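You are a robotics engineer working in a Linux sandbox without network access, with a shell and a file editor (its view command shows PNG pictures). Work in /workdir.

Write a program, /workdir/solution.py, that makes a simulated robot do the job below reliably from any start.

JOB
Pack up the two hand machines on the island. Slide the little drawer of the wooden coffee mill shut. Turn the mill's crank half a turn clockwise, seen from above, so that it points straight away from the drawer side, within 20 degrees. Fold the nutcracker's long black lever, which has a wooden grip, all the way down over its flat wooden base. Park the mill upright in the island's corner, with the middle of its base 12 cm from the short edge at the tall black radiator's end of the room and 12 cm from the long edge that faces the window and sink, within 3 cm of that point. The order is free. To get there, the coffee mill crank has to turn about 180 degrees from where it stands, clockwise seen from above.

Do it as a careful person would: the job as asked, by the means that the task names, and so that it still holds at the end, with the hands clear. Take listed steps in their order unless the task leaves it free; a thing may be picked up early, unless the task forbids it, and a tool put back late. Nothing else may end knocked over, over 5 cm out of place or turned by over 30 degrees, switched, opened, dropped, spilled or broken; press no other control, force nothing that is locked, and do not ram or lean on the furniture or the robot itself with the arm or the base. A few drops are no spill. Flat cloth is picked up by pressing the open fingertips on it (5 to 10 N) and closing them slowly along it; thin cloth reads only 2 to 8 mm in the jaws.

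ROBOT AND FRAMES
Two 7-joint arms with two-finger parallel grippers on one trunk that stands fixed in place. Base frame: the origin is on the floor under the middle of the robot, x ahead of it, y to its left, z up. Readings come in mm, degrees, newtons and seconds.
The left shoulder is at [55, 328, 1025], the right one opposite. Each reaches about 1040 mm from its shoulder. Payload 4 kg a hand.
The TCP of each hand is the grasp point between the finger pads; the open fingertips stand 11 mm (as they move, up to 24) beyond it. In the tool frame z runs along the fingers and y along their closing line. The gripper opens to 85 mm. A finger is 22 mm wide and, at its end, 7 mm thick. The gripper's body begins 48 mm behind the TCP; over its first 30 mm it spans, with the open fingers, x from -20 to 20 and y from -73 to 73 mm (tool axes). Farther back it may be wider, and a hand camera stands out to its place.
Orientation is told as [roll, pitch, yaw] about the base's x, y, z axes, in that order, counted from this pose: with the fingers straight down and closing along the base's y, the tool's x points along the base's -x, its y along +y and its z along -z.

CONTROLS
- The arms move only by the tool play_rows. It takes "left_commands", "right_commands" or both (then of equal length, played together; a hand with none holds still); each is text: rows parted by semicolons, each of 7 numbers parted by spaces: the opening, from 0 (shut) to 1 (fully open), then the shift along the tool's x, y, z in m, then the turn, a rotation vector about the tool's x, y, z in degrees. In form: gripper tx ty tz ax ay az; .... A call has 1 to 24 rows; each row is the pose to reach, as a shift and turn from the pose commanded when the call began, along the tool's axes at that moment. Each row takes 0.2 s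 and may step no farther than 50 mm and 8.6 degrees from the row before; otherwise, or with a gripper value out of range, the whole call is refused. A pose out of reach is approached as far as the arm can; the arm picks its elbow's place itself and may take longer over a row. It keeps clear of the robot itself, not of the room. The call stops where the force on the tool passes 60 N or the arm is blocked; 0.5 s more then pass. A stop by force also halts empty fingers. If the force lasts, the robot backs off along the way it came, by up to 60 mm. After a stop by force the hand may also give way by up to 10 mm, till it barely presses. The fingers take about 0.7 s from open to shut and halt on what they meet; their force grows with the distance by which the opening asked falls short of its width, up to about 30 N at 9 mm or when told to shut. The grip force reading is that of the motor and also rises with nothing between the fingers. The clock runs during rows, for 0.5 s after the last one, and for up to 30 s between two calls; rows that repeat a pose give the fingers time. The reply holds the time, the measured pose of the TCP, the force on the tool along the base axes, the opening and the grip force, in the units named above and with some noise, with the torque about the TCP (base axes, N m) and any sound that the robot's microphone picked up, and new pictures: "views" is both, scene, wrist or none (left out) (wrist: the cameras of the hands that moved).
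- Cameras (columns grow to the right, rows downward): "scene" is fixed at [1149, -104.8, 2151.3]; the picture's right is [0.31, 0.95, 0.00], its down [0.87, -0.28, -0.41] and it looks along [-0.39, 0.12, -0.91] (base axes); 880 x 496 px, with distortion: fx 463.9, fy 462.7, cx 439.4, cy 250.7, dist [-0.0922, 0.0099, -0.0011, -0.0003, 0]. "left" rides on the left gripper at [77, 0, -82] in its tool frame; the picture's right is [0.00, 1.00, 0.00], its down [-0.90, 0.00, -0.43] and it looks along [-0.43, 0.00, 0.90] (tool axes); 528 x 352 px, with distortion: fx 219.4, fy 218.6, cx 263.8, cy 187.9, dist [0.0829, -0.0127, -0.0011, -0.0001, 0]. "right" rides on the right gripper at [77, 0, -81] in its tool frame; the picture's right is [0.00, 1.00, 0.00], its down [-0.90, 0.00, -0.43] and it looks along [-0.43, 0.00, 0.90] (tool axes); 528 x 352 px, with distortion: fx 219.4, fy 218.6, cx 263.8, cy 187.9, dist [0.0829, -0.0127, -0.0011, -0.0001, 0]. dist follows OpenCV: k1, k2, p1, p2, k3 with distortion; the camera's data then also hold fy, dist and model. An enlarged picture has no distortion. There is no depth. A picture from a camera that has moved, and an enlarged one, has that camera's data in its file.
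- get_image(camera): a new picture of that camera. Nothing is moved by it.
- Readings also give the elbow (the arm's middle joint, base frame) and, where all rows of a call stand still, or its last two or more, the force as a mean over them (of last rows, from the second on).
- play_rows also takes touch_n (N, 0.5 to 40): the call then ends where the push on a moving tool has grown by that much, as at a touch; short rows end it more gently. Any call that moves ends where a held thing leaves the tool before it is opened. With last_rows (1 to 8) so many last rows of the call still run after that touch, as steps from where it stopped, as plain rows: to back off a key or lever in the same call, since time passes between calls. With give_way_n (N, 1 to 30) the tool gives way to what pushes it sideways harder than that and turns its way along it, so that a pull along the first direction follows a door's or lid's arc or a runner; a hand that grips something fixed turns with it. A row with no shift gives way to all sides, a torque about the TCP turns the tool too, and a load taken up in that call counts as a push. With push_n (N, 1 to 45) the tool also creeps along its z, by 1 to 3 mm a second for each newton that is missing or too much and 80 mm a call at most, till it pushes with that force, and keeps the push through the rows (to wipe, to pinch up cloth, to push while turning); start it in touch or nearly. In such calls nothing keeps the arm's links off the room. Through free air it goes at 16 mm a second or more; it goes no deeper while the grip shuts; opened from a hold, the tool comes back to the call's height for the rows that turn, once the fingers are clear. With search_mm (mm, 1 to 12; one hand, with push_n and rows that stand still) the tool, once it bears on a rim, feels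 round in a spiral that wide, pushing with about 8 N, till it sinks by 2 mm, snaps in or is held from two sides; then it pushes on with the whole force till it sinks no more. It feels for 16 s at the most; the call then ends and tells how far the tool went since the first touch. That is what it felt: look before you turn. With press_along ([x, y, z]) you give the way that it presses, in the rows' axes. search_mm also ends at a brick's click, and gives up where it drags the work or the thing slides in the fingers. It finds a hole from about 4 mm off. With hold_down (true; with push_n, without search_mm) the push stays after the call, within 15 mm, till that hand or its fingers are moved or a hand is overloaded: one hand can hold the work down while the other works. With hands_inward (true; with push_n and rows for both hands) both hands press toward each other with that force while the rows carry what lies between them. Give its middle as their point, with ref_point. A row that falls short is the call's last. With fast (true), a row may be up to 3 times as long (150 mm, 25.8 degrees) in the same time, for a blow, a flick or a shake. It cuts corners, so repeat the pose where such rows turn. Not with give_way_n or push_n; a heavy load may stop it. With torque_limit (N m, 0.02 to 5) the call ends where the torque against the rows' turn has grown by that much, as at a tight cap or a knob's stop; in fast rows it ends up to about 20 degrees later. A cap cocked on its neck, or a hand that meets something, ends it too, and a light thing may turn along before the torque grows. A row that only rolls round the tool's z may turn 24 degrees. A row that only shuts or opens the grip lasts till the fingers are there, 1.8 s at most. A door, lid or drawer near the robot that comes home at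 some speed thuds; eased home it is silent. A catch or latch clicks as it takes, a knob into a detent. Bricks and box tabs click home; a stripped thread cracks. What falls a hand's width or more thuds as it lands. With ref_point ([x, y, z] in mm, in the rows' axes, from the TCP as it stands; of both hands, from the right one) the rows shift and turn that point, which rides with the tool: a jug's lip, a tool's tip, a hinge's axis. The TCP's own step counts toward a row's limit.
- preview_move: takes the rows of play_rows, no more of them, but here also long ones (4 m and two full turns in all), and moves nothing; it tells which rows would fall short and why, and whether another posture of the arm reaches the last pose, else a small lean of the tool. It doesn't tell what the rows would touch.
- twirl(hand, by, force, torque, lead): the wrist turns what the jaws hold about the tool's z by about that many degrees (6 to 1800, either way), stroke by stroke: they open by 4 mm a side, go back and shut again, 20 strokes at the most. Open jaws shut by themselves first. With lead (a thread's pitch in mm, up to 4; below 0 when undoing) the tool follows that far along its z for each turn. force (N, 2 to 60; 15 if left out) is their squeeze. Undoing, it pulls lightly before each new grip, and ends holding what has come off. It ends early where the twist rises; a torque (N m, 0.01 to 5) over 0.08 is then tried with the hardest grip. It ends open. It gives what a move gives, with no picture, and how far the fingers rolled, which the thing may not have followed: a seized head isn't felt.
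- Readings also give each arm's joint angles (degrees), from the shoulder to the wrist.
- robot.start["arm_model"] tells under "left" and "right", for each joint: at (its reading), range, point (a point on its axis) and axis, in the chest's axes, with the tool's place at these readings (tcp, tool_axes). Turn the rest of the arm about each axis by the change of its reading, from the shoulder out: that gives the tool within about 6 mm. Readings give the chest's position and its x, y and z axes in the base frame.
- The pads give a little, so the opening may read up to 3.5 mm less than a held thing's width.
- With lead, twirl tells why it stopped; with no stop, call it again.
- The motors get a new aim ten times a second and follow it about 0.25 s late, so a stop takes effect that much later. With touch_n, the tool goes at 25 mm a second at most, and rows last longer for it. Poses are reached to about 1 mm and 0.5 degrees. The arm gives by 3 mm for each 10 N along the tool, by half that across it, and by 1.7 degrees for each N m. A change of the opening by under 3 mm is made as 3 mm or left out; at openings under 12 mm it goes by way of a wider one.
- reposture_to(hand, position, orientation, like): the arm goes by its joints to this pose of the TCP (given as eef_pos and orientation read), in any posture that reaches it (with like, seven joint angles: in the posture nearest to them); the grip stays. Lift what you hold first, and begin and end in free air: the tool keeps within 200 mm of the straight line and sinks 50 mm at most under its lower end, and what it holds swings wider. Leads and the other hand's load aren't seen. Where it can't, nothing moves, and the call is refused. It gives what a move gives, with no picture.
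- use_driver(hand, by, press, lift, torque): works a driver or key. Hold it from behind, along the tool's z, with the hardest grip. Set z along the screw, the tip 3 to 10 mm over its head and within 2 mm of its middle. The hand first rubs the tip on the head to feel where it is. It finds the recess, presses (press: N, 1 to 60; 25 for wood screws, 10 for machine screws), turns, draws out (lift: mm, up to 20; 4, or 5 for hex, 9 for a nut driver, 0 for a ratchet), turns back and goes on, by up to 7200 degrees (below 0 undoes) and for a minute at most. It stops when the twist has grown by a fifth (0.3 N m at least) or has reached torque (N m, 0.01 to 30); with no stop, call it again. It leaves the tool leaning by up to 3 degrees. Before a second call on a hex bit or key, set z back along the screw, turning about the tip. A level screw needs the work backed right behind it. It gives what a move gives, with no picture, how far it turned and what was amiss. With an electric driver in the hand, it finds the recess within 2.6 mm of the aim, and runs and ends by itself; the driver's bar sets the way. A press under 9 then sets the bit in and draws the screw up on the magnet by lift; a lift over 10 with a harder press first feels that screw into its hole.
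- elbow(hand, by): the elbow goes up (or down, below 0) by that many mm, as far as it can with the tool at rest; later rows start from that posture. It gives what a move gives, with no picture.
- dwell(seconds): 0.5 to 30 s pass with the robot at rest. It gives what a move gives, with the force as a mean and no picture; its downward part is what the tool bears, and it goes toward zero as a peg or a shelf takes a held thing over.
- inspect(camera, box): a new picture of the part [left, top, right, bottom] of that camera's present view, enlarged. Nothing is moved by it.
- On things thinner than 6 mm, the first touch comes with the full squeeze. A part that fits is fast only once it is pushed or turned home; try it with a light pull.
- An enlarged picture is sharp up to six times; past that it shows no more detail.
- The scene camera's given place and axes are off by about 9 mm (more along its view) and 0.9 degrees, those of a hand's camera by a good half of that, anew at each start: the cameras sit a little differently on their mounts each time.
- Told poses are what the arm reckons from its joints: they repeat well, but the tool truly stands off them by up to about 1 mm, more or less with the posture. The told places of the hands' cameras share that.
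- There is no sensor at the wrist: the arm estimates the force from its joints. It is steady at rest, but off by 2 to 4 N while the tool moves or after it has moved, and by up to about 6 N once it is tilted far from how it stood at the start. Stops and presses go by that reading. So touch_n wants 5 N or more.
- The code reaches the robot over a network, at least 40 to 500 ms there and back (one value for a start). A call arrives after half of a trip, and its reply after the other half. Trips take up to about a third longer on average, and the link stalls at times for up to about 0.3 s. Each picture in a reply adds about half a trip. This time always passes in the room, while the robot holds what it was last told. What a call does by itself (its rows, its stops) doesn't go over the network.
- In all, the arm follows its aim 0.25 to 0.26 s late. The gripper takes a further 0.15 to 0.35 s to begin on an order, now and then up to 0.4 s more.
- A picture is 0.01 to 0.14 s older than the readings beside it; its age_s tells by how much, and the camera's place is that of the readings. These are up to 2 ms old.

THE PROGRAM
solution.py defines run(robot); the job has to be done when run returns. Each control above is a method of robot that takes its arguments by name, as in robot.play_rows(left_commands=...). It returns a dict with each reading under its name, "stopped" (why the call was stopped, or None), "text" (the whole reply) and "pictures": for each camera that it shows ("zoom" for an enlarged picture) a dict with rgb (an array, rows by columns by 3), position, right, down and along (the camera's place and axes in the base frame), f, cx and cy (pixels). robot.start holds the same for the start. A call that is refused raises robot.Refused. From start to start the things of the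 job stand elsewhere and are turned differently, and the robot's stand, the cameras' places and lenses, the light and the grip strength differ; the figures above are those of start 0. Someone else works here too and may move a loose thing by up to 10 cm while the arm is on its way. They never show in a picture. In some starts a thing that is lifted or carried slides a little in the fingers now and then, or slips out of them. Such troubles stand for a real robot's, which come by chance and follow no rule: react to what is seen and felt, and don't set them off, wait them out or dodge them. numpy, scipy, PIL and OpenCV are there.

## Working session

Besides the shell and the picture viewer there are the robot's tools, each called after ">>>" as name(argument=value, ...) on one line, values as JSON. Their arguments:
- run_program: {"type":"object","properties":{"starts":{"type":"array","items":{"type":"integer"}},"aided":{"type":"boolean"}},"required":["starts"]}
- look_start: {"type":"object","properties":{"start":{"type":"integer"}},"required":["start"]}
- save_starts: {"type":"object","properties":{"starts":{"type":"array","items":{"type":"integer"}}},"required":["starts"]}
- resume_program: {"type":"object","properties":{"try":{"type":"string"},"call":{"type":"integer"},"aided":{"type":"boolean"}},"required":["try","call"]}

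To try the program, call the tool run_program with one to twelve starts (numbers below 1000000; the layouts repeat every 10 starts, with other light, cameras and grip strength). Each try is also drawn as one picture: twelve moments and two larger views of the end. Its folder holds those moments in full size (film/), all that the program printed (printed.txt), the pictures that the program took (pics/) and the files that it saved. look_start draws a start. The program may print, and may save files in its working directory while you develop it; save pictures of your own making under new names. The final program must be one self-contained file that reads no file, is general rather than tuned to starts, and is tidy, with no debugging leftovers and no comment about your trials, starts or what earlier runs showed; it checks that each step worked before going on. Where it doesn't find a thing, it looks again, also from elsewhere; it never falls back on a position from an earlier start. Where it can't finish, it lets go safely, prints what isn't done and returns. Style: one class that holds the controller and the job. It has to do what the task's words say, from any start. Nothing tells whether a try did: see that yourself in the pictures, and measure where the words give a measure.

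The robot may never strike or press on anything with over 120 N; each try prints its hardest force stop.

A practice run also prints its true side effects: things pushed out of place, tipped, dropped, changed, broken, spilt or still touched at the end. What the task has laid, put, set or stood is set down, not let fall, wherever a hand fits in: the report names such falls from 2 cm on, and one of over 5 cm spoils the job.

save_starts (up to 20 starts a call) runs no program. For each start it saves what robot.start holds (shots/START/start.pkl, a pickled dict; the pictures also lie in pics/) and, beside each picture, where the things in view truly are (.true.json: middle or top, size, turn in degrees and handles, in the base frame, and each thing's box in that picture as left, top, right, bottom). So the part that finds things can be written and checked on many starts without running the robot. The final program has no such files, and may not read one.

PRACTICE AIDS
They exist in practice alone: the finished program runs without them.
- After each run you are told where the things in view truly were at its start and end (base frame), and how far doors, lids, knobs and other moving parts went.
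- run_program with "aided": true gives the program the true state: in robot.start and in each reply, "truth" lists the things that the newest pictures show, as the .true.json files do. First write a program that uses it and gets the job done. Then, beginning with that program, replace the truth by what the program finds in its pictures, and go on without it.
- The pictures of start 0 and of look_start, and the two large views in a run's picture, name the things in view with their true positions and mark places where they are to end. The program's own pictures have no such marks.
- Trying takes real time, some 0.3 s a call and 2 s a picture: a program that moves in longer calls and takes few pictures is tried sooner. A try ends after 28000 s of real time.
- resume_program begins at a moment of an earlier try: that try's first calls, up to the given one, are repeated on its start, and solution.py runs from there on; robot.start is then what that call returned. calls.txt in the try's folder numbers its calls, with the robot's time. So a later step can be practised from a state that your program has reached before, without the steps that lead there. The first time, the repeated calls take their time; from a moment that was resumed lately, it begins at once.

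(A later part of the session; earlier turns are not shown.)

```bash
cd /workdir && sed -n 260,500p dev/p4_job.py; cat dev/hook.py; cat dev/ed.py; cat dev/build.sh; cat dev/t5.py
```

```text
            vias = [0 * middle, middle, *(middle + reach * heading(angle) for reach in (120, 260) for angle in range(0, 360, 45)),
                    *(reach * heading(angle) for reach in (70, 160) for angle in range(0, 360, 45))]
            vias.sort(key=lambda via: round(np.linalg.norm(via) + np.linalg.norm(2 * middle - via)))
            free = (via for via in vias if self.track_is_free(state, *self.mill_track(state, via, spots[number], change)))
            return list(islice(free, 3))

        def sweep(state, bearing, via, number, change):
            places, changes = self.mill_track(state, via, spots[number], change)
            return *self.neck_pose(places, bearing + changes), outcome(state, number, change)

        unsuitable = set()
        for _, hand, bearing, number, change in sorted(options, reverse=True)[:300]:
            for via in [] if (number, change) in unsuitable else free_vias(number, change):
                plan = self.vet((HOPPER, hand, bearing), hand, 'mill', FULL_OPENING, NECK_WIDTH,
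                                lambda state, way=(bearing, via, number, change): sweep(state, *way), state)
                if plan:
                    if suits(plan.after):
                        return plan
                    unsuitable.add((number, change))
                    break
        return None

    def left_to_do(self, state):
        off = np.linalg.norm(self.point('mill', (0, 0, 0), state=state) - self.point('island', PARKING_SPOT))
        left = [link for link, handle in HANDLES.items() if abs(state[handle.index] - handle.goal) > handle.leeway]
        return left + [DRAWER] * (state[DRAWER_AT] > 2.5).item() + [HOPPER] * (off > 14).item()

    def plan_chores(self, state, strokes=3):
        """Plans that turn the crank and shut the drawer where the mill stands, or None."""
        plans = []
        while CRANK in self.left_to_do(state):
            plan = len(plans) < strokes and self.plan_stroke(CRANK, HANDLES[CRANK].goal + 3, state)
            if not plan:
                return None
            plans, state = plans + [plan], plan.after
        if DRAWER in self.left_to_do(state):
            plans.append(self.plan_push(state))
        return plans if all(plans) else None

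    def staging_spots(self, state):
        """Free places on the island that are handy for an arm, nearest to the mill's way first."""
        start, goal = self.point('mill', (0, 0, 0), state=state), self.point('island', PARKING_SPOT)
        spots = self.point('island', [(u, v, 0) for u in range(120, 620, 80) for v in range(-120, -820, -85)])
        spots = np.vstack([start, spots[self.gaps(spots + 10 * UP, state, ['mill', 'island']) > 150]])
        reach = np.min([np.linalg.norm((spots - shoulder)[:, :2], axis=1) for shoulder in self.shoulder.values()], 0)
        cost = np.linalg.norm(spots - start, axis=1) + np.linalg.norm(spots - goal, axis=1) + 4 * np.abs(reach - 450).clip(70)
        return spots[np.argsort(cost)[:5]]

    def plan_mill(self, state):
        """The next step with the mill. Crank and drawer are seen to where the arms reach them well."""
        goal = self.point('island', [PARKING_SPOT])

        def workable(state):
            return self.plan_chores(state) is not None

        def can_finish(state):
            chores = self.plan_chores(state)
            return chores is not None and self.plan_carry(chores[-1].after if chores else state, goal, workable) is not None

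        def carry(state):
            return (self.plan_carry(state, goal, lambda state: self.plan_chores(state, 1) is not None)
                    or self.plan_carry(state, self.staging_spots(state), can_finish))

        chores = self.plan_chores(state)
        if HOPPER not in self.left_to_do(state) and chores is not None:
            return chores[0] if chores else None
        plan = self.plan_carry(state, goal, lambda state: self.plan_chores(state, 1) is not None)
        if not plan and chores and can_finish(state):
            plan = chores[0]
        plan = plan or self.plan_carry(state, goal, workable) or self.plan_carry(state, self.staging_spots(state), can_finish)
        now = state[CRANK_AT]
        detours = sorted(range(-75, 256, 15), key=lambda angle: abs(angle - now) + 4 * max(now - angle, angle - 180, 0))
        for angle in detours:
            if not plan and abs(angle - now) > 10 and carry(self.altered(state, CRANK_AT, angle)):
                plan = self.plan_stroke(CRANK, angle + np.sign(angle - now) * 10, state)
        return plan or (chores[0] if chores else None)

    def next_plan(self):
        left = self.left_to_do(self.state)
        plan = self.plan_stroke(LEVER, HANDLES[LEVER].goal, self.state) if LEVER in left else None
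        return plan or (self.plan_mill(self.state) if set(left) - {LEVER} else None)

    # ---------------------------------------------------------------- doing

    def close_in(self, plan):
        """Brings the hand to a plan's first pose, looking on the way; gives the plan as last corrected."""
        hand = plan.hand
        if not self.visit(hand, plan.posture):
            self.failed.add(plan.name)
            return None
        if not self.look(plan.thing, hand):
            self.find([plan.thing])
            return None
        newer = plan.again()
        if not newer or np.linalg.norm(newer.positions[0] - plan.positions[0]) > 30:
            return None
        plan = newer
        self.grip(hand, plan.opening)
        if not self.reachable(hand, *plan.whole):
            self.failed.add(plan.name)
            return None
        if not self.follow(hand, *plan.approach, guard=12):
            return None
        self.settle(hand)
        self.look(plan.thing, hand)
        newer = plan.again()
        if not newer or np.linalg.norm(newer.positions[0] - plan.positions[0]) > 12:
            return None
        if not self.follow(hand, [newer.approach[0][-1], newer.positions[0]], newer.axes[0], guard=12):
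            self.failed.add(plan.name)
            return None
        return newer

    def take_hold(self, plan):
        held = abs(self.grip(plan.hand, 0) - plan.width) < 4.5
        if not held:
            self.failed.add(plan.name)
        return held

    def progress(self, plan):
        """Which of a plan's poses the hand is nearest to."""
        position, axes = self.pose(plan.hand)
        return int(np.argmin(np.linalg.norm(plan.positions - position, axis=1) + 50 * np.linalg.norm(plan.axes - axes, axis=(1, 2))))

    def swing(self, plan):
        """Turns the crank or the lever by its handle; the lever is eased onto its stop."""
        hand, link = plan.hand, plan.link
        index = HANDLES[link].index
        if not self.take_hold(plan):
            return
        settings = np.linspace(self.state[index], plan.after[index], len(plan.positions))
        landing = link == LEVER and settings[-1] < 1
        count = len(settings) - landing
        arrived = self.follow(hand, plan.positions[:count], plan.axes[:count], guard=14)
        if arrived and landing:
            axes, pivot = self.frames('nutcracker', self.state)[LEVER]
            beyond = turn(axes[:, 1], 3.0)
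            self.follow(hand, [plan.positions[-1], pivot + beyond @ (plan.positions[-1] - pivot)],
                        [plan.axes[-1], beyond @ plan.axes[-1]], step=2.0, guard=9)
        self.state[index] = settings[self.progress(plan)]
        self.loosen(plan.thing, [3, 3, 1.5, 5, 0.5] if link == CRANK else [4, 4, 1.5, 1.5])

    def push(self, plan):
        """Slides the drawer in and eases it home."""
        hand, home = plan.hand, plan.positions[-2]
        if self.follow(hand, [home + 18 * unit(plan.positions[0] - home)], plan.axes[0], guard=15):
            self.follow(hand, [home], plan.axes[0], step=1.5, guard=15)
        outward = unit(plan.positions[0] - home)
        self.state[DRAWER_AT] = np.clip((self.pose(hand)[0] - home) @ outward - 6, 0, self.state[DRAWER_AT])
        self.loosen('mill', [3, 3, 1.5, 1, 3])
        self.follow(hand, [self.aim[hand][0] + 26 * outward], plan.axes[0])

    def carry(self, plan):
        """Takes the mill's weight, skims it over the top as far as it stays in the fingers, and sets it down."""
        hand = plan.hand
        if not self.take_hold(plan):
            return
        self.follow(hand, [plan.positions[0] + LIFT * UP], plan.axes[0], step=4.0)
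        self.follow(hand, plan.positions + LIFT * UP, plan.axes, guard=20)
        if self.read(hand, 'finger_gap') > NECK_WIDTH / 2:
            self.follow(hand, [self.aim[hand][0] - LIFT * UP], self.aim[hand][1], step=2.0)
            hover = np.clip(self.pose(hand)[0][2] - plan.positions[0][2] + 3, 0, 8)
            self.follow(hand, [self.aim[hand][0] - hover * UP], self.aim[hand][1], step=2.0)
        position, axes = self.pose(hand)
        change = Rotation.from_matrix(axes @ plan.axes[0].T).as_rotvec(degrees=True)[2]
        place = position + turn(UP, change) @ (self.point('mill', (0, 0, 0)) - plan.positions[0])
        self.state[SLOTS['mill']][:3] = *place[:2], self.state[SLOTS['mill']][2] + change
        self.loosen('mill', [5, 5, 4, 4, 0.5])

    def withdraw(self, plan):
        """Lets go, and backs the hand out along its fingers and up to a safe height."""
        hand, opening = plan.hand, max(plan.opening, self.opening[plan.hand])
        if opening != self.opening[hand]:
            self.grip(hand, opening)
        self.settle(hand)
        position, axes = self.aim[hand]
        room = self.clearance(hand, self.read(hand, 'joint angles')[None], FULL_OPENING, self.state)[0]
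        if position[2] < self.safe_height(axes) - 5 or room < 20:
            way = self.way_to(hand, position, axes, opening, self.state, plan.link)
            stand_off = position - STAND_OFF * axes[:, 2]
            self.follow(hand, [stand_off], axes, guard=15)
            if way:
                self.follow(hand, *(poses[5::-1] for poses in way))
            else:
                self.follow(hand, [np.maximum(stand_off, [-np.inf, -np.inf, self.safe_height(axes)])], axes)
        self.grip(hand, FULL_OPENING)
        self.settle(hand)

    def perform(self, plan):
        """Does one planned step and measures what came of it."""
        ready = self.close_in(plan)
        if ready:
            {CRANK: self.swing, LEVER: self.swing, DRAWER: self.push, HOPPER: self.carry}[plan.link](ready)
        self.withdraw(plan)
        if ready and not self.look(plan.thing, plan.hand):
            self.find([plan.thing])

    def step_back_and_check(self):
        """Clears the hands away and measures both machines once more."""
        for hand in SIDE:
            self.park(hand)
        lost = [thing for thing in ('mill', 'nutcracker') if not self.look(thing)]
        if lost:
            self.find(lost)

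    def work(self):
        self.survey()
        for _ in range(30):
            plan = self.next_plan()
            if not plan:
                self.step_back_and_check()
                self.failed.clear()
                plan = self.next_plan()
            if not plan:
                break
            self.perform(plan)

    def run(self):
        try:
            self.work()
        except (Stuck, self.robot.Refused) as trouble:
            print('Stopped:', trouble)
        for hand in SIDE:
            self.park(hand)
        names = {LEVER: 'fold the lever', CRANK: 'turn the crank', DRAWER: 'shut the drawer', HOPPER: 'park the mill'}
        left = self.left_to_do(self.state) if len(self.known) == len(MODELS) else names
        print('Not done: ' + ', '.join(names[step] for step in left) if left else 'Both machines are packed up.')


def run(robot):
    PackUp(robot).run()


# ======== dev hook
import pickle, time, traceback
np.set_printoptions(precision=1,suppress=True,linewidth=200)
def truth_state(T,s):
    T={x['name']:x for x in T}; s=s.copy(); s[19:]=np.nan
    m=T.get('coffee mill')
    if m: s[19:22]=*m['centre'][:2],m['yaw']-90
    if 'coffee mill crank' in T: s[22]=T['coffee mill crank']['now']-90
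    if 'coffee mill drawer' in T: s[23]=T['coffee mill drawer']['now']
    l=T.get('nutcracker lever')
    if l: s[24:28]=*l['pivot'][:2],np.degrees(np.arctan2(l['axis'][1],l['axis'][0]))+90,l['now']
    i=T.get('island far end')
    if i: s[28:31]=*(np.array(i['top'])+turn(UP,i['yaw']-90)@[-356.8,459.1,0])[:2],i['yaw']-90
    return s
class Dev(PackUp):
    def __init__(s,robot):
        s.f=open('log.txt','w'); s.shots=[]; s.T=np.full(31,np.nan); s.brief=[]; s.tilt=0; super().__init__(robot); s.note(robot.start); s.T0=s.T.copy()
    def note(s,r):
        if r.get('truth'):
            t=truth_state(r['truth'],s.state); s.T=np.where(np.isnan(t),s.T,t)
            for x in r['truth']:
                if x['name']=='coffee mill': s.tilt=max(s.tilt,x['tilt']); s.mz=(x['tilt'],x['foot_top_z'][0])
    def log(s,*a): print('%.0f'%s.reading['time_s'],*a,file=s.f,flush=True)
    def err(s,th):
        d=s.state-s.T; d[[21,22,26,30]]=wrap(d[[21,22,26,30]]); return d[SLOTS[th]]
    def call(s,c,**k):
        try: r=super().call(c,**k)
        except s.robot.Refused as e: s.log('REFUSED',c,str(e)[:300]); s.brief.append('REF'); raise
        before=s.T.copy(); s.note(r)
        if c in('play_rows','reposture_to'):
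            h=k.get('hand') or ('left' if 'left_commands' in k else 'right')
            s.log('  ',c[:4],h[0],s.read(h,'eef_pos'),'F',s.read(h,'wrist_force'),'g',s.read(h,'finger_gap'),'q',s.read(h,'joint angles').round().astype(int),'T',s.T[19:28],getattr(s,'mz',''),r['stopped'] or '',r.get('heard') or '',[l for l in r['text'].split('\n') if 'reach' in l] or '')
            if r['stopped']: s.brief.append('!')
            if r.get('heard'): s.brief.append(str(r['heard']))
        return r
    def reachable(s,h,p,a):
        ok=super().reachable(h,p,a)
        if not ok:
            k=np.unique(np.linspace(0,len(p)-1,24).round().astype(int)); s.log('PREVIEW',s.robot.preview_move(**s.rows(h,zip(p[k],a[k])))['text'][:600]); s.brief.append('PREV')
        return ok
    def measure(s,th,cam):
        s.fits=[]; ok=super().measure(th,cam); s.log(' measure',th,cam,ok,s.fits,'err',s.err(th),'sd',np.sqrt(np.diag(s.covariance))[SLOTS[th]]); return ok
    def match(s,th,cam,pic,st,reach,all_round=False):
        if reach==0: s.shots.append((th,cam,pic,st.copy(),s.covariance.copy(),{k:v for k,v in s.reading.items() if k not in('pictures','text')},s.T.copy()))
        f=super().match(th,cam,pic,st,reach,all_round); getattr(s,'fits',[]).append(f and '%.2f/%d'%(f.share,f.count)); return f
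    def find(s,th): s.log('FIND',th); s.brief.append('FIND'); super().find(th)
    def perform(s,p):
        s.log('PLAN',p.name,p.after[19:28],'from',s.state[19:28],'posture',p.posture); s.brief.append(p.name[0][:2]+p.hand[0].upper()); super().perform(p)
    def close_in(s,p):
        r=super().close_in(p); s.log('close_in',bool(r),'err',s.err(p.thing))
        s.brief.append('(%.0f)'%np.linalg.norm(s.err(p.thing)[:2]) if r else 'x'); return r
def run(robot):
    J=Dev(robot); t=time.process_time()
    try: J.run()
    except Exception: traceback.print_exc(file=J.f); print(traceback.format_exc()[-700:])
    T=J.T; goal=np.array([*T[28:30],0])+turn(UP,T[30])@[117,-119,0]
    print(' '.join(J.brief)); print('off %.0f crank %.0f drawer %.1f lever %.1f nut moved %.0f tilt %d cpu %.0f'%(np.linalg.norm(T[19:21]-goal[:2]),T[22],T[23],T[27],np.linalg.norm(T[24:26]-J.T0[24:26]),J.tilt,time.process_time()-t))
    pickle.dump(J.shots,open('shots.pkl','wb'))
def sub(fn,a,b,n=1):
    s=open(fn).read(); assert s.count(a)>=1,(fn,a); assert n==0 or s.count(a)==n,(fn,a,s.count(a)); open(fn,'w').write(s.replace(a,b))
def between(fn,a,b,new):
    s=open(fn).read(); i=s.index(a); j=s.index(b,i); open(fn,'w').write(s[:i]+new+s[j:])
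H,V,M,J=['/workdir/dev/%s.py'%n for n in('p1_head','p2_vision','p3_motion','p4_job')]
cd /workdir; cat dev/p1_head.py dev/p2_vision.py dev/p3_motion.py dev/p4_job.py > solution.py
[ "$1" = hook ] && cat dev/hook.py >> solution.py
python -m py_compile solution.py; rm -rf __pycache__; wc -l solution.py
# replay logged shots: list outliers of match()
exec(open('/workdir/dev/tv.py').read())
for f in sys.argv[1:]:
    S=pickle.load(open(f+'/shots.pkl','rb')); n=bad=none=0; J=None; sh=[]
    for k,(th,cam,pic,st,cov,rd,T) in enumerate(S):
        J=PackUp(SimpleNamespace(start=rd)); J.state=st.copy(); J.covariance=cov.copy(); J.known=set(MODELS)
        if cam=='scene' and os.environ.get('W'): continue
        fit=J.match(th,cam,pic,st,0); n+=1
        if not fit: none+=1; print(' ',k,th,cam,'none, prior err',diff(st,T)[SLOTS[th]]); continue
        d=diff(fit.state,T)[SLOTS[th]]
        if np.any(np.abs(d)>np.array([14,14,4,7,7])[:len(d)]): bad+=1; print(' ',k,th,cam,'%.2f/%d'%(fit.share,fit.count),d,'prior',diff(st,T)[SLOTS[th]]); sh.append(draw(J,fit.view,th,fit.state))
    print(f,n,'bad',bad,'none',none,flush=True)
    if sh: sheet(sh[:6],3,450,'pics/bad_%s.png'%os.path.basename(f))
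```

```bash
cd /workdir && ls runs | tail -30; cut -c1-220 runs/016_start6/log.txt | grep -v '^[0-9]*    ' | head -70
```

```text
002_start1
003_start13
004_start0
004_start13
004_start23
004_start6
005_start0
006_start0
007_start0
010_start10
010_start20
010_start30
010_start40
010_start50
010_start60
011_start10
012_start0
012_start7
013_start7
014_start7
015_start7
016_start3
016_start6
016_start7
016_start8
42  measure mill scene True ['0.96/386'] err [ 1.   4.7 -0.3  0.2  0.1] sd [7.5 8.  0.7 0.7 0.6]
42  measure nutcracker scene True ['0.88/483'] err [ 2.3  6.3  0.3 -0.1] sd [7.9 9.5 0.7 0.2]
51  measure mill left True ['0.91/315'] err [-1.1 -3.3 -0.7  0.4  0.1] sd [3.7 3.8 0.4 0.5 0.5]
51  measure mill scene False [None, None] err [-1.1 -3.3 -0.7  0.4  0.1] sd [3.7 3.8 0.4 0.5 0.5]
66  measure mill left True ['0.93/343'] err [ 0.8 -2.4 -0.7  0.3  0.2] sd [0.9 1.  0.4 0.3 0.4]
66 PLAN ('lever', 'left', np.int64(210)) [552.8  16.6 207.3   0.3  50.2 840.8 -41.1  89.9  11.8] from [552.8  16.6 207.3   0.3  50.2 840.8 -41.1  89.9  74.8] posture [  45.    36.4    0.    39.  -141.   -77.4  108.8]
82  measure nutcracker left True ['0.93/351'] err [ 0.9 -0.6  0.1 -0.1] sd [1.5 1.4 0.3 0.2]
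82  measure nutcracker scene True ['0.87/479'] err [ 0.9 -0.6  0.1 -0.1] sd [1.4 1.4 0.3 0.2]
92  measure nutcracker left True ['0.83/240'] err [ 1.1  0.   0.3 -0.1] sd [1.4 1.1 0.2 0.2]
92  measure nutcracker scene True ['0.88/337'] err [ 1.2  0.   0.3 -0.1] sd [1.3 1.1 0.2 0.1]
98 close_in True err [ 1.2  0.   0.3 -0.1]
124  measure nutcracker left True ['0.84/138'] err [ 1.9  1.5 -0.1 -0.7] sd [3.3 2.4 0.5 0.5]
124  measure nutcracker scene True ['0.86/454'] err [ 1.8  0.3  0.2 -0.4] sd [1.7 1.4 0.3 0.3]
124 PLAN ('hopper', 'left', np.int64(285)) [481.1 489.2 237.7   0.2  50.3 841.8 -37.7  90.2  -0.4] from [552.9  17.3 207.7   0.2  50.3 841.8 -37.7  90.2  -0.4] posture [-12.6  12.3   0.   91.3 128.4 -79.5 -80.9]
140  measure mill left True ['0.90/307'] err [ 0.6 -1.9 -0.4  0.1  0.3] sd [0.8 0.7 0.2 0.3 0.4]
140  measure mill scene True ['0.96/385'] err [ 0.6 -1.9 -0.3  0.1  0.2] sd [0.8 0.7 0.2 0.3 0.3]
153  measure mill left True ['0.88/359'] err [ 0.2 -1.6 -0.4  0.1  0.2] sd [0.7 0.7 0.2 0.3 0.3]
153  measure mill scene True ['0.96/367'] err [ 0.2 -1.6 -0.4  0.1  0.2] sd [0.7 0.7 0.2 0.3 0.3]
159 close_in True err [ 0.2 -1.6 -0.4  0.1  0.2]
201  measure mill left True ['0.93/314'] err [ 1.4 -2.8 -0.  -0.9  0.2] sd [1.6 1.5 0.5 0.8 0.5]
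201  measure mill scene True ['0.91/354'] err [ 0.7 -2.1 -0.1 -1.  -0.1] sd [1.1 1.1 0.2 0.7 0.4]
201 PLAN ('crank', 'left', np.int64(24)) [483.7 486.9 235.9 183.   49.9 840.6 -38.6  90.1  -0.5] from [483.7 486.9 235.9  -1.   49.9 840.6 -38.6  90.1  -0.5] posture [-19.3   6.9   0.   69.6  -4.  106.4 -53.6]
221  measure mill left True ['0.96/278'] err [ 0.8 -2.2 -0.1 -0.4 -0. ] sd [0.8 0.9 0.2 0.4 0.4]
221  measure mill scene True ['0.91/226'] err [ 0.8 -2.  -0.1 -0.4 -0.1] sd [0.8 0.8 0.2 0.4 0.3]
230  measure mill left True ['0.92/285'] err [ 0.9 -2.1 -0.1 -0.3  0. ] sd [0.7 0.8 0.2 0.3 0.3]
230  measure mill scene True ['0.79/139'] err [  0.7  -1.7  -0.3 -34.6  -0.4] sd [1.5 2.1 0.5 1.6 1. ]
230 close_in False err [  0.7  -1.7  -0.3 -34.6  -0.4]
239 PLAN ('crank', 'left', np.int64(24)) [483.7 487.3 235.7 183.   49.6 840.9 -38.6  90.1  -0.5] from [483.7 487.3 235.7 -34.6  49.6 840.9 -38.6  90.1  -0.5] posture [-17.1   8.9   0.   67.1  -4.9 104.1 -89.4]
243  measure mill left True ['0.95/349'] err [ 1.2 -2.2 -0.  -0.3  0.5] sd [1.2 1.3 0.4 0.6 0.8]
243 close_in False err [ 1.2 -2.2 -0.  -0.3  0.5]
249 PLAN ('crank', 'left', np.int64(24)) [484.2 486.8 236.  183.   50.5 840.9 -38.6  90.1  -0.5] from [484.2 486.8 236.   -0.3  50.5 840.9 -38.6  90.1  -0.5] posture [-19.3   6.9   0.   69.5  -3.9 106.5 -52.9]
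253  measure mill left True ['0.97/279'] err [ 0.9 -2.1 -0.1 -0.2  0.4] sd [0.9 1.  0.3 0.4 0.6]
253  measure mill scene True ['0.90/223'] err [ 0.9 -1.8 -0.1 -0.3  0.2] sd [0.8 0.9 0.2 0.4 0.5]
262  measure mill left True ['0.93/286'] err [ 0.9 -1.9 -0.1 -0.3  0.3] sd [0.7 0.8 0.2 0.3 0.4]
262  measure mill scene True ['0.78/136'] err [  0.8  -1.8  -0.3 -34.4  -0.1] sd [1.5 2.  0.5 1.6 1. ]
262 close_in False err [  0.8  -1.8  -0.3 -34.4  -0.1]
271 PLAN ('crank', 'left', np.int64(24)) [483.8 487.2 235.7 183.   49.9 841.1 -38.6  90.1  -0.5] from [483.8 487.2 235.7 -34.4  49.9 841.1 -38.6  90.1  -0.5] posture [-17.1   8.9   0.   67.1  -4.9 104.1 -89.3]
276  measure mill left True ['0.93/340'] err [ 0.9 -1.8 -0.  -0.   0.4] sd [1.2 1.3 0.4 0.6 0.8]
276 close_in False err [ 0.9 -1.8 -0.  -0.   0.4]
281 PLAN ('crank', 'left', np.int64(24)) [483.9 487.2 236.  183.   50.4 841.1 -38.6  90.1  -0.5] from [483.9 487.2 236.   -0.   50.4 841.1 -38.6  90.1  -0.5] posture [-19.4   6.9   0.   69.5  -3.9 106.6 -52.6]
286  measure mill left True ['0.98/283'] err [ 0.9 -2.  -0.  -0.2  0.4] sd [0.9 1.  0.3 0.4 0.6]
286  measure mill scene True ['0.90/221'] err [ 0.9 -1.8 -0.1 -0.2  0.2] sd [0.8 0.9 0.2 0.4 0.5]
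295  measure mill left True ['0.93/285'] err [ 0.9 -1.8 -0.1 -0.2  0.3] sd [0.7 0.8 0.2 0.3 0.4]
295  measure mill scene True ['0.78/137'] err [  0.9  -1.9  -0.3 -34.4  -0.1] sd [1.5 2.  0.4 1.6 1. ]
295 close_in False err [  0.9  -1.9  -0.3 -34.4  -0.1]
303 PLAN ('crank', 'left', np.int64(24)) [483.9 487.1 235.7 183.   49.9 841.2 -38.6  90.2  -0.5] from [483.9 487.1 235.7 -34.4  49.9 841.2 -38.6  90.2  -0.5] posture [-17.1   8.9   0.   67.1  -4.9 104.1 -89.3]
308  measure mill left True ['0.93/342'] err [ 1.  -2.1 -0.  -0.2  0.5] sd [1.2 1.3 0.4 0.6 0.8]
308 close_in False err [ 1.  -2.1 -0.  -0.2  0.5]
314 PLAN ('crank', 'left', np.int64(24)) [484.  486.9 236.  183.   50.5 841.2 -38.6  90.2  -0.5] from [484.  486.9 236.   -0.2  50.5 841.2 -38.6  90.2  -0.5] posture [-19.3   6.9   0.   69.5  -3.9 106.5 -52.9]
318  measure mill left True ['0.96/278'] err [ 0.9 -2.1 -0.  -0.2  0.4] sd [0.9 1.  0.3 0.4 0.6]
318  measure mill scene True ['0.89/220'] err [ 0.9 -1.8 -0.  -0.2  0.2] sd [0.8 0.9 0.2 0.4 0.5]
327  measure mill left True ['0.92/282'] err [ 1.  -1.8 -0.1 -0.2  0.3] sd [0.7 0.8 0.2 0.3 0.4]
327  measure mill scene True ['0.79/139'] err [  0.9  -2.   -0.2 -34.4  -0. ] sd [1.4 2.  0.5 1.6 1. ]
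327 close_in False err [  0.9  -2.   -0.2 -34.4  -0. ]
336 PLAN ('crank', 'left', np.int64(24)) [483.9 487.  235.8 183.   50.  841.3 -38.7  90.2  -0.5] from [483.9 487.  235.8 -34.4  50.  841.3 -38.7  90.2  -0.5] posture [-17.1   8.9   0.   67.1  -4.9 104.1 -89.3]
340  measure mill left True ['0.93/341'] err [ 0.9 -1.9 -0.   0.   0.1] sd [1.2 1.3 0.4 0.6 0.8]
340 close_in False err [ 0.9 -1.9 -0.   0.   0.1]
349 PLAN ('crank', 'left', np.int64(24)) [483.9 487.1 236.  183.   50.1 841.3 -38.7  90.2  -0.5] from [483.9 487.1 236.    0.   50.1 841.3 -38.7  90.2  -0.5] posture [-19.4   6.9   0.   69.5  -3.9 106.6 -52.5]
353  measure mill left True ['0.92/265'] err [ 0.9 -2.  -0.   0.1  0.1] sd [0.9 1.  0.3 0.4 0.6]
353  measure mill scene True ['0.89/221'] err [ 0.9 -1.9 -0.   0.1  0.1] sd [0.8 0.9 0.2 0.4 0.5]
363  measure mill left True ['0.93/285'] err [ 0.9 -1.9 -0.1 -0.1  0.2] sd [0.7 0.8 0.2 0.3 0.4]
363  measure mill scene True ['0.80/139'] err [  0.9  -2.   -0.2 -34.4  -0. ] sd [1.4 2.  0.5 1.6 1. ]
363 close_in False err [  0.9  -2.   -0.2 -34.4  -0. ]
371 PLAN ('crank', 'left', np.int64(24)) [483.9 487.  235.8 183.   50.  841.3 -38.7  90.2  -0.5] from [483.9 487.  235.8 -34.4  50.  841.3 -38.7  90.2  -0.5] posture [-17.1   8.9   0.   67.1  -4.9 104.1 -89.3]
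376  measure mill left True ['0.93/341'] err [ 0.9 -1.7 -0.  -0.3  0.3] sd [1.2 1.3 0.4 0.6 0.8]
376 close_in False err [ 0.9 -1.7 -0.  -0.3  0.3]
382 PLAN ('crank', 'left', np.int64(24)) [483.9 487.3 236.  183.   50.3 841.3 -38.7  90.2  -0.5] from [483.9 487.3 236.   -0.3  50.3 841.3 -38.7  90.2  -0.5] posture [-19.4   6.9   0.   69.5  -3.9 106.6 -52.9]
386  measure mill left True ['0.97/280'] err [ 0.7 -1.8 -0.1 -0.2  0.2] sd [0.9 1.  0.3 0.4 0.6]
386  measure mill scene True ['0.88/217'] err [ 0.8 -1.7 -0.1 -0.2  0.1] sd [0.8 0.9 0.2 0.4 0.5]
395  measure mill left True ['0.90/277'] err [ 0.9 -1.8 -0.1 -0.2  0.2] sd [0.7 0.8 0.2 0.3 0.4]
```

```bash
cd /workdir && cat dev/tv.py; cut -c1-260 runs/016_start8/log.txt | sed -n '/PLAN.*hopper/,$p' | head -90
```

```text
import sys,json,pickle,time,os
os.chdir('/workdir')
exec(''.join(open(f'dev/{n}.py').read() for n in ('p1_head','p2_vision','p3_motion','p4_job') if os.path.exists(f'dev/{n}.py')))
np.set_printoptions(precision=1,suppress=True,linewidth=200)
def truth_state(T,s):
    T={x['name']:x for x in T}; s=s.copy()
    m=T.get('coffee mill')
    if m: s[19:22]=*m['centre'][:2],m['yaw']-90
    if 'coffee mill crank' in T: s[22]=T['coffee mill crank']['now']-90
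    if 'coffee mill drawer' in T: s[23]=T['coffee mill drawer']['now']
    l=T.get('nutcracker lever')
    if l:
        n=T.get('bench nutcracker')
        s[24:28]=*l['pivot'][:2],n['yaw'] if n else np.degrees(np.arctan2(l['axis'][1],l['axis'][0]))+90,l['now']
    i=T.get('island far end')
    if i: s[28:31]=*(np.array(i['top'])+turn(UP,i['yaw']-90)@[-356.8,459.1,0])[:2],i['yaw']-90
    return s
def diff(a,b):
    d=a-b; d[[21,22,26,30]]=wrap(d[[21,22,26,30]]); return d
def draw(J,view,thing,state,z=2,gam=.7):
    im=(255*(np.clip(view.rgb,0,255)/255)**gam); im[~view.free]=im[~view.free]*.7+[0,0,70]
    im=cv2.resize(im.astype(np.uint8),None,fx=z,fy=z,interpolation=cv2.INTER_CUBIC)
    o=J.outline(view,thing,state)
    if len(o.spots):
        off,st=J.find_edges(view,o,3)
        for p,a,b in zip(o.spots,off,st): cv2.circle(im,tuple((((p+.5)*z-.5)*8).astype(int).tolist()),6,(0,255,0) if b>1 and abs(a)<1.5 else (255,0,0),-1,cv2.LINE_AA,3)
    return im
def sheet(ims,n,size,fn='pics/z.png'):
    ims=[cv2.resize(i,(size,size),interpolation=cv2.INTER_AREA) for i in ims]
    ims+=[ims[0]*0]*(-len(ims)%n)
    cv2.imwrite(fn,np.vstack([np.hstack(ims[i:i+n]) for i in range(0,len(ims),n)])[...,::-1])
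def load(i):
    d=pickle.load(open(f'shots/{i}/start.pkl','rb')); J=PackUp(SimpleNamespace(start=d))
    return J,d,truth_state(json.load(open(f'shots/{i}/pics/000_scene.true.json'))['things'],J.state)
220 PLAN ('hopper', 'left', np.int64(240)) [ 967.9  358.9  437.6  129.9   50.   794.6 -322.2   44.9   -0.1] from [ 554.8  -84.7  287.6  129.9   50.   794.6 -322.2   44.9   -0.1] posture [   4.3   36.3    0.    54.   132.6 -109.3  -72.7]
231    repo r [ 366.3 -311.3 1252.7] F [1.6 0.4 0.3] g 85.2 q [ 18  -1  15  70   0 108 -35] T [ 555.   -84.   -73.   129.1   50.   795.  -322.    45.    -0. ] (0, 910.0)   
233    repo r [ 217.4 -403.2 1255.6] F [1.9 0.8 1.1] g 85.2 q [-25 -20   0  83   0 110   0] T [ 555.   -84.   -73.   129.1   50.   795.  -322.    45.    -0. ] (0, 910.0)   
237    repo l [ 431.9  594.2 1367. ] F [-0.8  0.7 -2.9] g 85.2 q [-21  -8  -1  77  26  66 -14] T [ 555.   -84.   -73.   129.1   50.   795.  -322.    45.    -0. ] (0, 910.0)   
240    repo l [ 637.9  562.6 1544.1] F [-1.   1.6 -0.6] g 85.2 q [-18   3  -6  71  55  23 -30] T [ 555.   -84.   -73.   129.1   50.   795.  -322.    45.    -0. ] (0, 910.0)   
243    repo l [ 757.3  307.1 1564.1] F [-0.5  1.8 -1.9] g 85.2 q [ -8  14  -1  65  80 -21 -44] T [ 555.   -84.   -73.   129.1   50.   795.  -322.    45.    -0. ] (0, 910.0)   
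246    repo l [ 694.1   77.1 1368.1] F [0.5 3.1 0. ] g 85.2 q [ -2  25  -1  60 106 -65 -58] T [ 555.   -84.   -73.   129.1   50.   795.  -322.    45.    -0. ] (0, 910.0)   
249    repo l [ 502.8   81.2 1165.4] F [ 0.6  0.2 -0.5] g 85.2 q [   5   36    1   54  132 -110  -72] T [ 555.   -84.   -73.   129.1   50.   795.  -322.    45.    -0. ] (0, 910.0)   
250  measure mill left True ['0.88/234'] err [ 0.  -0.5  0.6  0.7 -0. ] sd [0.8 0.9 0.2 0.4 0.4]
250  measure mill scene True ['0.94/450'] err [ 0.  -0.5  0.6  0.6 -0.1] sd [0.8 0.8 0.2 0.3 0.4]
254    play l [ 502.8   81.3 1165.3] F [ 0.8  0.5 -1. ] g 85.2 q [   5   36    1   54  132 -110  -72] T [ 555.   -84.   -73.   129.1   50.   795.  -322.    45.    -0. ] (0, 910.0)   
262    play l [ 592.   -18.6 1040.2] F [-0.5  3.9 -0.4] g 85.2 q [   5   68   -7   40  113 -106  -69] T [ 555.   -84.   -73.   129.1   50.   795.  -322.    45.    -0. ] (0, 910.0)   
263  measure mill left True ['0.92/306'] err [ 0.1 -0.4  0.6  0.5  0. ] sd [0.7 0.7 0.2 0.3 0.4]
263  measure mill scene True ['0.91/424'] err [ 0.  -0.4  0.6  0.5 -0. ] sd [0.7 0.7 0.2 0.3 0.3]
269    play l [ 555.8  -82.2 1027.8] F [-0.3  2.4 -1.4] g 85.2 q [ 10  65  -9  49 113 -98 -64] T [ 555.   -84.   -73.   129.1   50.   795.  -322.    45.    -0. ] (0, 910.0)   
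269 close_in True err [ 0.  -0.4  0.6  0.5 -0. ]
270    play l [ 556.   -82.3 1027.5] F [-1.1  2.5 -1.3] g 79.2 q [ 10  64  -9  50 113 -98 -64] T [ 555.   -84.   -73.   129.1   50.   795.  -322.    45.    -0. ] (0, 910.0)   
272    play l [ 556.3  -82.7 1029.1] F [ -0.5   1.2 -19.5] g 78.9 q [ 10  64  -9  49 113 -98 -65] T [ 555.   -85.   -73.   129.1   50.   795.  -322.    45.    -0. ] (1, 911.0)   
284    play l [ 736.3  111.4 1039.9] F [ -0.2   2.3 -18.9] g 78.9 q [ -7  44  -5  94  73 -58 -39] T [ 738.   110.    -7.   129.    49.9  795.  -322.    45.    -0. ] (0, 922.0)   
296    play l [ 934.7  320.2 1030.7] F [ -2.5  -0.6 -12.9] g 76.5 q [ 30  59  41  73 -46 -18   7] T [ 931.   315.    57.   127.1   56.6  795.  -322.    45.    -0. ] (6, 909.0)   
299    play l [ 968.7  350.9 1030.7] F [ -3.   -0.7 -12.5] g 76.5 q [ 35  90 105  55 -74  25 -23] T [ 966.   346.    68.   126.3   61.4  795.  -322.    45.    -0. ] (6, 909.0)   
301    play l [ 968.5  352.2 1030.5] F [ -3.6  -0.7 -12. ] g 76.5 q [ 35  89 105  55 -74  24 -24] T [ 966.   346.    68.   126.3   61.4  795.  -322.    45.    -0. ] (6, 909.0)   
302    play l [ 968.   352.2 1030.4] F [-6.  -1.4 -8.8] g 76.5 q [ 35  90 105  56 -74  24 -24] T [ 966.   346.    68.   126.3   61.4  795.  -322.    45.    -0. ] (6, 909.0)   
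304    play l [ 966.7  347.7 1037.6] F [-7.8 -1.7 -2.9] g 85.2 q [ 36  89 104  56 -74  23 -23] T [ 964.   343.    67.   126.9   61.4  795.  -322.    45.    -0. ] (2, 910.0)   
310    play l [ 904.   320.2 1035.6] F [-0.4  2.6 -0.3] g 85.2 q [ 46  87 100  72 -78  21 -13] T [ 953.   337.    59.   127.2   61.4  795.  -322.    45.    -0. ] (0, 910.0)   
313    play l [ 820.   271.3 1154.3] F [-1.2  1.5 -0.6] g 85.2 q [ 44  61 101  52 -60  67 -15] T [ 953.   337.    59.   127.2   61.4  795.  -322.    45.    -0. ] (0, 910.0)   
314    play l [ 819.9  271.1 1153.3] F [-1.5  1.  -0.7] g 85.2 q [ 44  61 101  52 -60  66 -15] T [ 953.   337.    59.   127.2   61.4  795.  -322.    45.    -0. ] (0, 910.0)   
315  measure mill left True ['0.80/304'] err [-0.6 -0.4  0.1 -1.5 -2.6] sd [1.7 1.6 0.5 0.8 2. ]
315  measure mill scene True ['0.84/320'] err [-0.7 -0.5  0.  -0.9 -4.7] sd [1.2 1.1 0.3 0.5 0.7]
315 PLAN ('hopper', 'left', np.int64(330)) [ 968.2  358.9  449.   126.3   56.7  794.8 -322.2   44.9   -0.1] from [ 952.3  336.5  419.   126.3   56.7  794.8 -322.2   44.9   -0.1] posture [ -21.7   38.3    0.    50.3  136.9  -62.4 -117.7]
325    repo l [ 856.9  509.4 1249.4] F [-1.2  0.1 -0.5] g 85.2 q [ 29  54  76  53 -10  34 -40] T [ 953.   337.    59.   127.2   61.4  795.  -322.    45.    -0. ] (0, 910.0)   
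328    repo l [ 932.4  548.6 1309.6] F [-0.7  2.  -1.9] g 85.2 q [ 12  49  51  52  31   2 -58] T [ 953.   337.    59.   127.2   61.4  795.  -322.    45.    -0. ] (0, 910.0)   
331    repo l [ 942.2  461.3 1268. ] F [0.6 1.7 0.4] g 85.2 q [ -5  43  25  51  88 -30 -92] T [ 953.   337.    59.   127.2   61.4  795.  -322.    45.    -0. ] (0, 910.0)   
334    repo l [ 801.3  424.  1166.3] F [0.  2.5 0.4] g 85.2 q [ -20   38    4   50  134  -63 -116] T [ 953.   337.    59.   127.2   61.4  795.  -322.    45.    -0. ] (0, 910.0)   
336  measure mill left True ['0.78/275'] err [-0.7 -0.4  0.  -0.9 -4.2] sd [1.  1.  0.2 0.4 0.6]
336  measure mill scene True ['0.87/388'] err [-0.7 -0.4 -0.  -0.7 -4.6] sd [0.9 0.9 0.2 0.3 0.4]
341    play l [ 801.7  423.6 1165.7] F [-0.8  2.1  0.9] g 85.2 q [ -20   38    4   50  134  -63 -116] T [ 953.   337.    59.   127.2   61.4  795.  -322.    45.    -0. ] (0, 910.0)   
348    play l [ 885.9  374.2 1040.5] F [-1.3  1.5 -1.3] g 85.2 q [-32  57 -26  71  88 -37 -50] T [ 953.   337.    59.   127.2   61.4  795.  -322.    45.    -0. ] (0, 910.0)   
349  measure mill left True ['0.71/243', '0.71/241'] err [-0.4 -0.4 -0.  -0.7 -4.5] sd [0.8 0.8 0.2 0.3 0.4]
349  measure mill scene True ['0.85/364'] err [-0.5 -0.5 -0.  -0.7 -4.6] sd [0.8 0.8 0.2 0.3 0.4]
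365    play l [ 951.4  337.1 1027.5] F [ 0.8  3.7 -1. ] g 85.2 q [-23  64 -23  56  92 -35 -59] T [ 953.   337.    59.   127.2   61.4  795.  -322.    45.    -0. ] (0, 910.0)   
365 close_in True err [-0.5 -0.5 -0.  -0.7 -4.6]
366    play l [ 951.3  337.5 1027.6] F [ 0.8  3.2 -0.7] g 78.0 q [-24  64 -24  56  92 -34 -58] T [ 953.   337.    59.   127.2   61.4  795.  -322.    45.    -0. ] (0, 910.0)   
368    play l [ 951.2  337.8 1027.1] F [-2.2  2.9 -7.9] g 78.0 q [-24  64 -24  56  93 -34 -59] T [ 953.   337.    59.   127.2   61.4  795.  -322.    45.    -0. ] (0, 910.0)   
371    play l [ 968.3  356.6 1023.2] F [ 3.2 -2.2 -1.9] g 75.9 q [ -2  56   1  70   7 -24  -6] T [ 971.   356.    86.   125.8   66.   795.  -322.    45.    -0. ] (0, 910.0)   
373    play l [ 968.3  356.8 1023.2] F [ 3.2 -2.4 -2. ] g 75.9 q [ -2  56   1  70   6 -26  -6] T [ 971.   356.    86.   125.8   66.   795.  -322.    45.    -0. ] (0, 910.0)   
374    play l [ 968.3  356.8 1023.2] F [ 3.5 -2.2 -1.8] g 75.9 q [ -2  56   1  70   6 -26  -6] T [ 971.   356.    86.   125.8   66.   795.  -322.    45.    -0. ] (0, 910.0)   
376    play l [ 968.3  356.8 1023.2] F [-0.6  2.5  0.4] g 85.2 q [ -2  56   1  70   7 -26  -6] T [ 971.   357.    86.   125.8   66.   795.  -322.    45.    -0. ] (0, 910.0)   
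381    play l [ 892.4  359.1 1040.5] F [-0.1  2.1 -0.2] g 85.2 q [ -3  46   1  88   6 -35  -5] T [ 971.   357.    86.   125.8   66.   795.  -322.    45.    -0. ] (0, 910.0)   
384    play l [ 793.7  359.4 1177. ] F [ 0.   1.9 -0.9] g 85.2 q [ -5  24  -1 100   9 -25  -7] T [ 971.   357.    86.   125.8   66.   795.  -322.    45.    -0. ] (0, 910.0)   
385    play l [ 794.   359.3 1177.5] F [ 0.4  2.  -1.2] g 85.2 q [ -5  24  -1 100   9 -25  -7] T [ 971.   357.    86.   125.8   66.   795.  -322.    45.    -0. ] (0, 910.0)   
386  measure mill left True ['0.80/242'] err [-0.1 -0.3  0.7  0.2 -8.3] sd [2.1 1.6 0.6 1.  0.6]
386  measure mill scene True ['0.90/414'] err [-0.6 -0.6  0.5 -0.5  0.4] sd [1.5 1.6 0.2 0.6 0.6]
386 PLAN ('crank', 'left', np.int64(270)) [ 970.4  356.4  446.5  165.7   66.4  794.8 -322.2   44.9   -0.1] from [ 970.4  356.4  446.5  125.3   66.4  794.8 -322.2   44.9   -0.1] posture [  5.9  46.2   0.   27.8   8.9  65.1 -12.9]
393    repo l [ 882.6  333.9 1168.8] F [-0.2  1.3  0.6] g 85.2 q [ 1 35  0 64  7 20 -8] T [ 971.   357.    86.   125.8   66.   795.  -322.    45.    -0. ] (0, 910.0)   
396    repo l [ 867.9  289.8 1172.7] F [ 0.2  2.5 -0.5] g 85.2 q [  6  46   0  28   9  65 -13] T [ 971.   357.    86.   125.8   66.   795.  -322.    45.    -0. ] (0, 910.0)   
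397  measure mill left True ['0.74/290', '0.75/294'] err [-1.1  0.1  0.5 -0.8 -0.4] sd [1.1 1.1 0.2 0.4 0.6]
397  measure mill scene True ['0.91/259'] err [-1.  -0.   0.5 -0.7 -0. ] sd [1.  1.  0.2 0.4 0.4]
410    play l [ 867.8  289.9 1173. ] F [ 0.1  2.5 -0.4] g 53.1 q [  6  46   0  28   8  65 -13] T [ 971.   357.    86.   125.8   66.   795.  -322.    45.    -0. ] (0, 910.0)   
415    play l [ 960.4  299.9 1137.8] F [0.  2.  0.2] g 53.1 q [ 13  47  17  56  16  10 -30] T [ 971.   357.    86.   125.8   66.   795.  -322.    45.    -0. ] (0, 910.0)   
416  measure mill left True ['0.71/146', '0.71/148'] err [-0.8 -0.   0.5 -0.8 -0.2] sd [0.9 0.8 0.2 0.3 0.4]
416  measure mill scene True ['0.89/230'] err [-0.8 -0.   0.5 -0.8 -0. ] sd [0.9 0.8 0.2 0.3 0.4]
432    play l [1031.3  308.5 1112.6] F [-1.6  1.3 -1.7] g 53.1 q [  7  62  10  30  14  21 -25] T [ 971.   357.    86.   125.8   66.   795.  -322.    45.    -0. ] (0, 910.0)   
432 close_in True err [-0.8 -0.   0.5 -0.8 -0. ]
434    play l [1031.2  307.5 1112.8] F [-1.5 -0.5  0.2] g 26.7 q [  7  62  11  29  14  21 -25] T [ 971.   357.    86.   125.5   66.   795.  -322.    45.    -0. ] (0, 910.0)   
438    play l [ 985.8  280.2 1113. ] F [0.5 2.3 0.3] g 26.7 q [-17  70 -60  22   7  42  52] T [ 971.  356.   86.  165.   66.  795. -322.   45.   -0.] (0, 910.0)   
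440    play l [ 985.2  280.1 1112.8] F [-0.6  3.3  1.8] g 52.8 q [-18  70 -60  22   7  42  52] T [ 971.   356.    86.   165.3   66.   795.  -322.    45.    -0. ] (0, 910.0)   
444    play l [ 926.4  319.7 1137.8] F [0.  2.8 0.9] g 52.8 q [-31  63 -64  44   7  35  51] T [ 971.   356.    86.   165.3   66.   795.  -322.    45.    -0. ] (0, 910.0)   
446    play l [ 848.5  371.7 1172.9] F [-0.6  0.9  0.3] g 52.8 q [-45  56 -70  59   4  33  52] T [ 971.   356.    86.   165.3   66.   795.  -322.    45.    -0. ] (0, 910.0)   
448    play l [ 848.7  371.8 1173. ] F [-0.8  1.6  0.6] g 84.9 q [-45  56 -70  59   4  33  52] T [ 971.   356.    86.   165.3   66.   795.  -322.    45.    -0. ] (0, 910.0)   
449  measure mill left True ['0.78/223'] err [-0.4  1.5  0.3 -1.6 -0. ] sd [1.6 1.5 0.5 0.8 0.6]
449  measure mill scene True ['0.88/374'] err [-0.5  1.3  0.4 -1.   0.2] sd [1.1 1.1 0.2 0.5 0.4]
449 PLAN ('crank', 'left', np.int64(288)) [ 970.5  357.3  446.4  183.    66.2  794.9 -322.2   45.    -0.1] from [ 970.5  357.3  446.4  164.3   66.2  794.9 -322.2   45.    -0.1] posture [ -8.2  32.7   0.   60.4 -29.6  43.5  39.8]
455    repo l [ 669.3  276.1 1248.7] F [ 0.6  1.  -0.8] g 84.9 q [-22  22 -34  57   2  70  46] T [ 971.   356.    86.   165.3   66.   795.  -322.    45.    -0. ] (0, 910.0)   
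458    repo l [ 330.   331.3 1405.4] F [-2.2  1.3  0.8] g 84.9 q [ -1 -15   0  57   0 105  40] T [ 971.   356.    86.   165.3   66.   795.  -322.    45.    -0. ] (0, 910.0)   
460    repo l [ 607.1  294.4 1326.2] F [-0.5  0.8  1.4] g 84.9 q [ -1   9   4  58 -16  75  40] T [ 971.   356.    86.   165.3   66.   795.  -322.    45.    -0. ] (0, 910.0)   
463    repo l [ 822.9  334.4 1165.2] F [-0.7  2.9  0.9] g 84.9 q [-10  33  -2  60 -28  43  40] T [ 971.   356.    86.   165.3   66.   795.  -322.    45.    -0. ] (0, 910.0)   
464  measure mill left True ['0.75/261', '0.74/259'] err [-0.3  1.5  0.4 -1.2 -0.2] sd [1.  1.  0.2 0.4 0.4]
464  measure mill scene True ['0.88/344'] err [-0.4  1.3  0.4 -1.  -0.1] sd [0.9 0.9 0.2 0.4 0.4]
475    play l [ 822.6  334.  1165.4] F [-0.8  3.   0.2] g 52.8 q [-10  33  -2  60 -28  43  40] T [ 971.   356.    86.   165.3   66.   795.  -322.    45.    -0. ] (0, 910.0)   
480    play l [ 916.5  304.4 1125.6] F [0.1 2.2 0.5] g 52.8 q [-35  62 -67  72 -34 -11  88] T [ 971.   356.    86.   165.3   66.   795.  -322.    45.    -0. ] (0, 910.0)   
481  measure mill left False [None, None] err [-0.4  1.3  0.4 -1.  -0.1] sd [0.9 0.9 0.2 0.4 0.4]
481  measure mill scene True ['0.87/238'] err [-0.5  1.2  0.4 -0.9  0. ] sd [0.8 0.9 0.2 0.3 0.3]
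499    play l [ 987.   281.1 1112.3] F [1.3 1.5 0.3] g 52.8 q [-22  63 -52  54 -39   0  85] T [ 971.   356.    86.   165.3   66.   795.  -322.    45.    -0. ] (0, 910.0)   
499 close_in True err [-0.5  1.2  0.4 -0.9  0. ]
501    play l [ 986.9  279.8 1112.9] F [ 0.3 -1.  -0.2] g 26.7 q [-22  63 -52  54 -39   0  85] T [ 971.   356.    86.   165.1   66.   795.  -322.    45.    -0. ] (0, 910.0)   
503    play l [ 962.1  278.6 1112.8] F [ 0.8 -1.7 -0.6] g 26.7 q [-24  66 -48  42 -38  30  86] T [ 971.   356.    86.   183.2   66.   795.  -322.    45.    -0. ] (0, 910.0)   
505    play l [ 962.1  279.8 1112.7] F [1.7 1.5 0.9] g 52.8 q [-24  66 -48  42 -38  31  86] T [ 971.   356.    86.   183.3   66.   795.  -322.    45.    -0. ] (0, 910.0)   
510    play l [ 902.4  323.7 1125.8] F [-0.1  3.2  1.3] g 52.8 q [-36  62 -55  58 -40  28  92] T [ 971.   356.    86.   183.3   66.   795.  -322.    45.    -0. ] (0, 910.0)   
513    play l [ 823.4  382.1 1164.7] F [1.9 1.9 0.4] g 52.8 q [-27  46 -26  39 -21  64  54] T [ 971.   356.    86.   183.3   66.   795.  -322.    45.    -0. ] (0, 910.0)   
```

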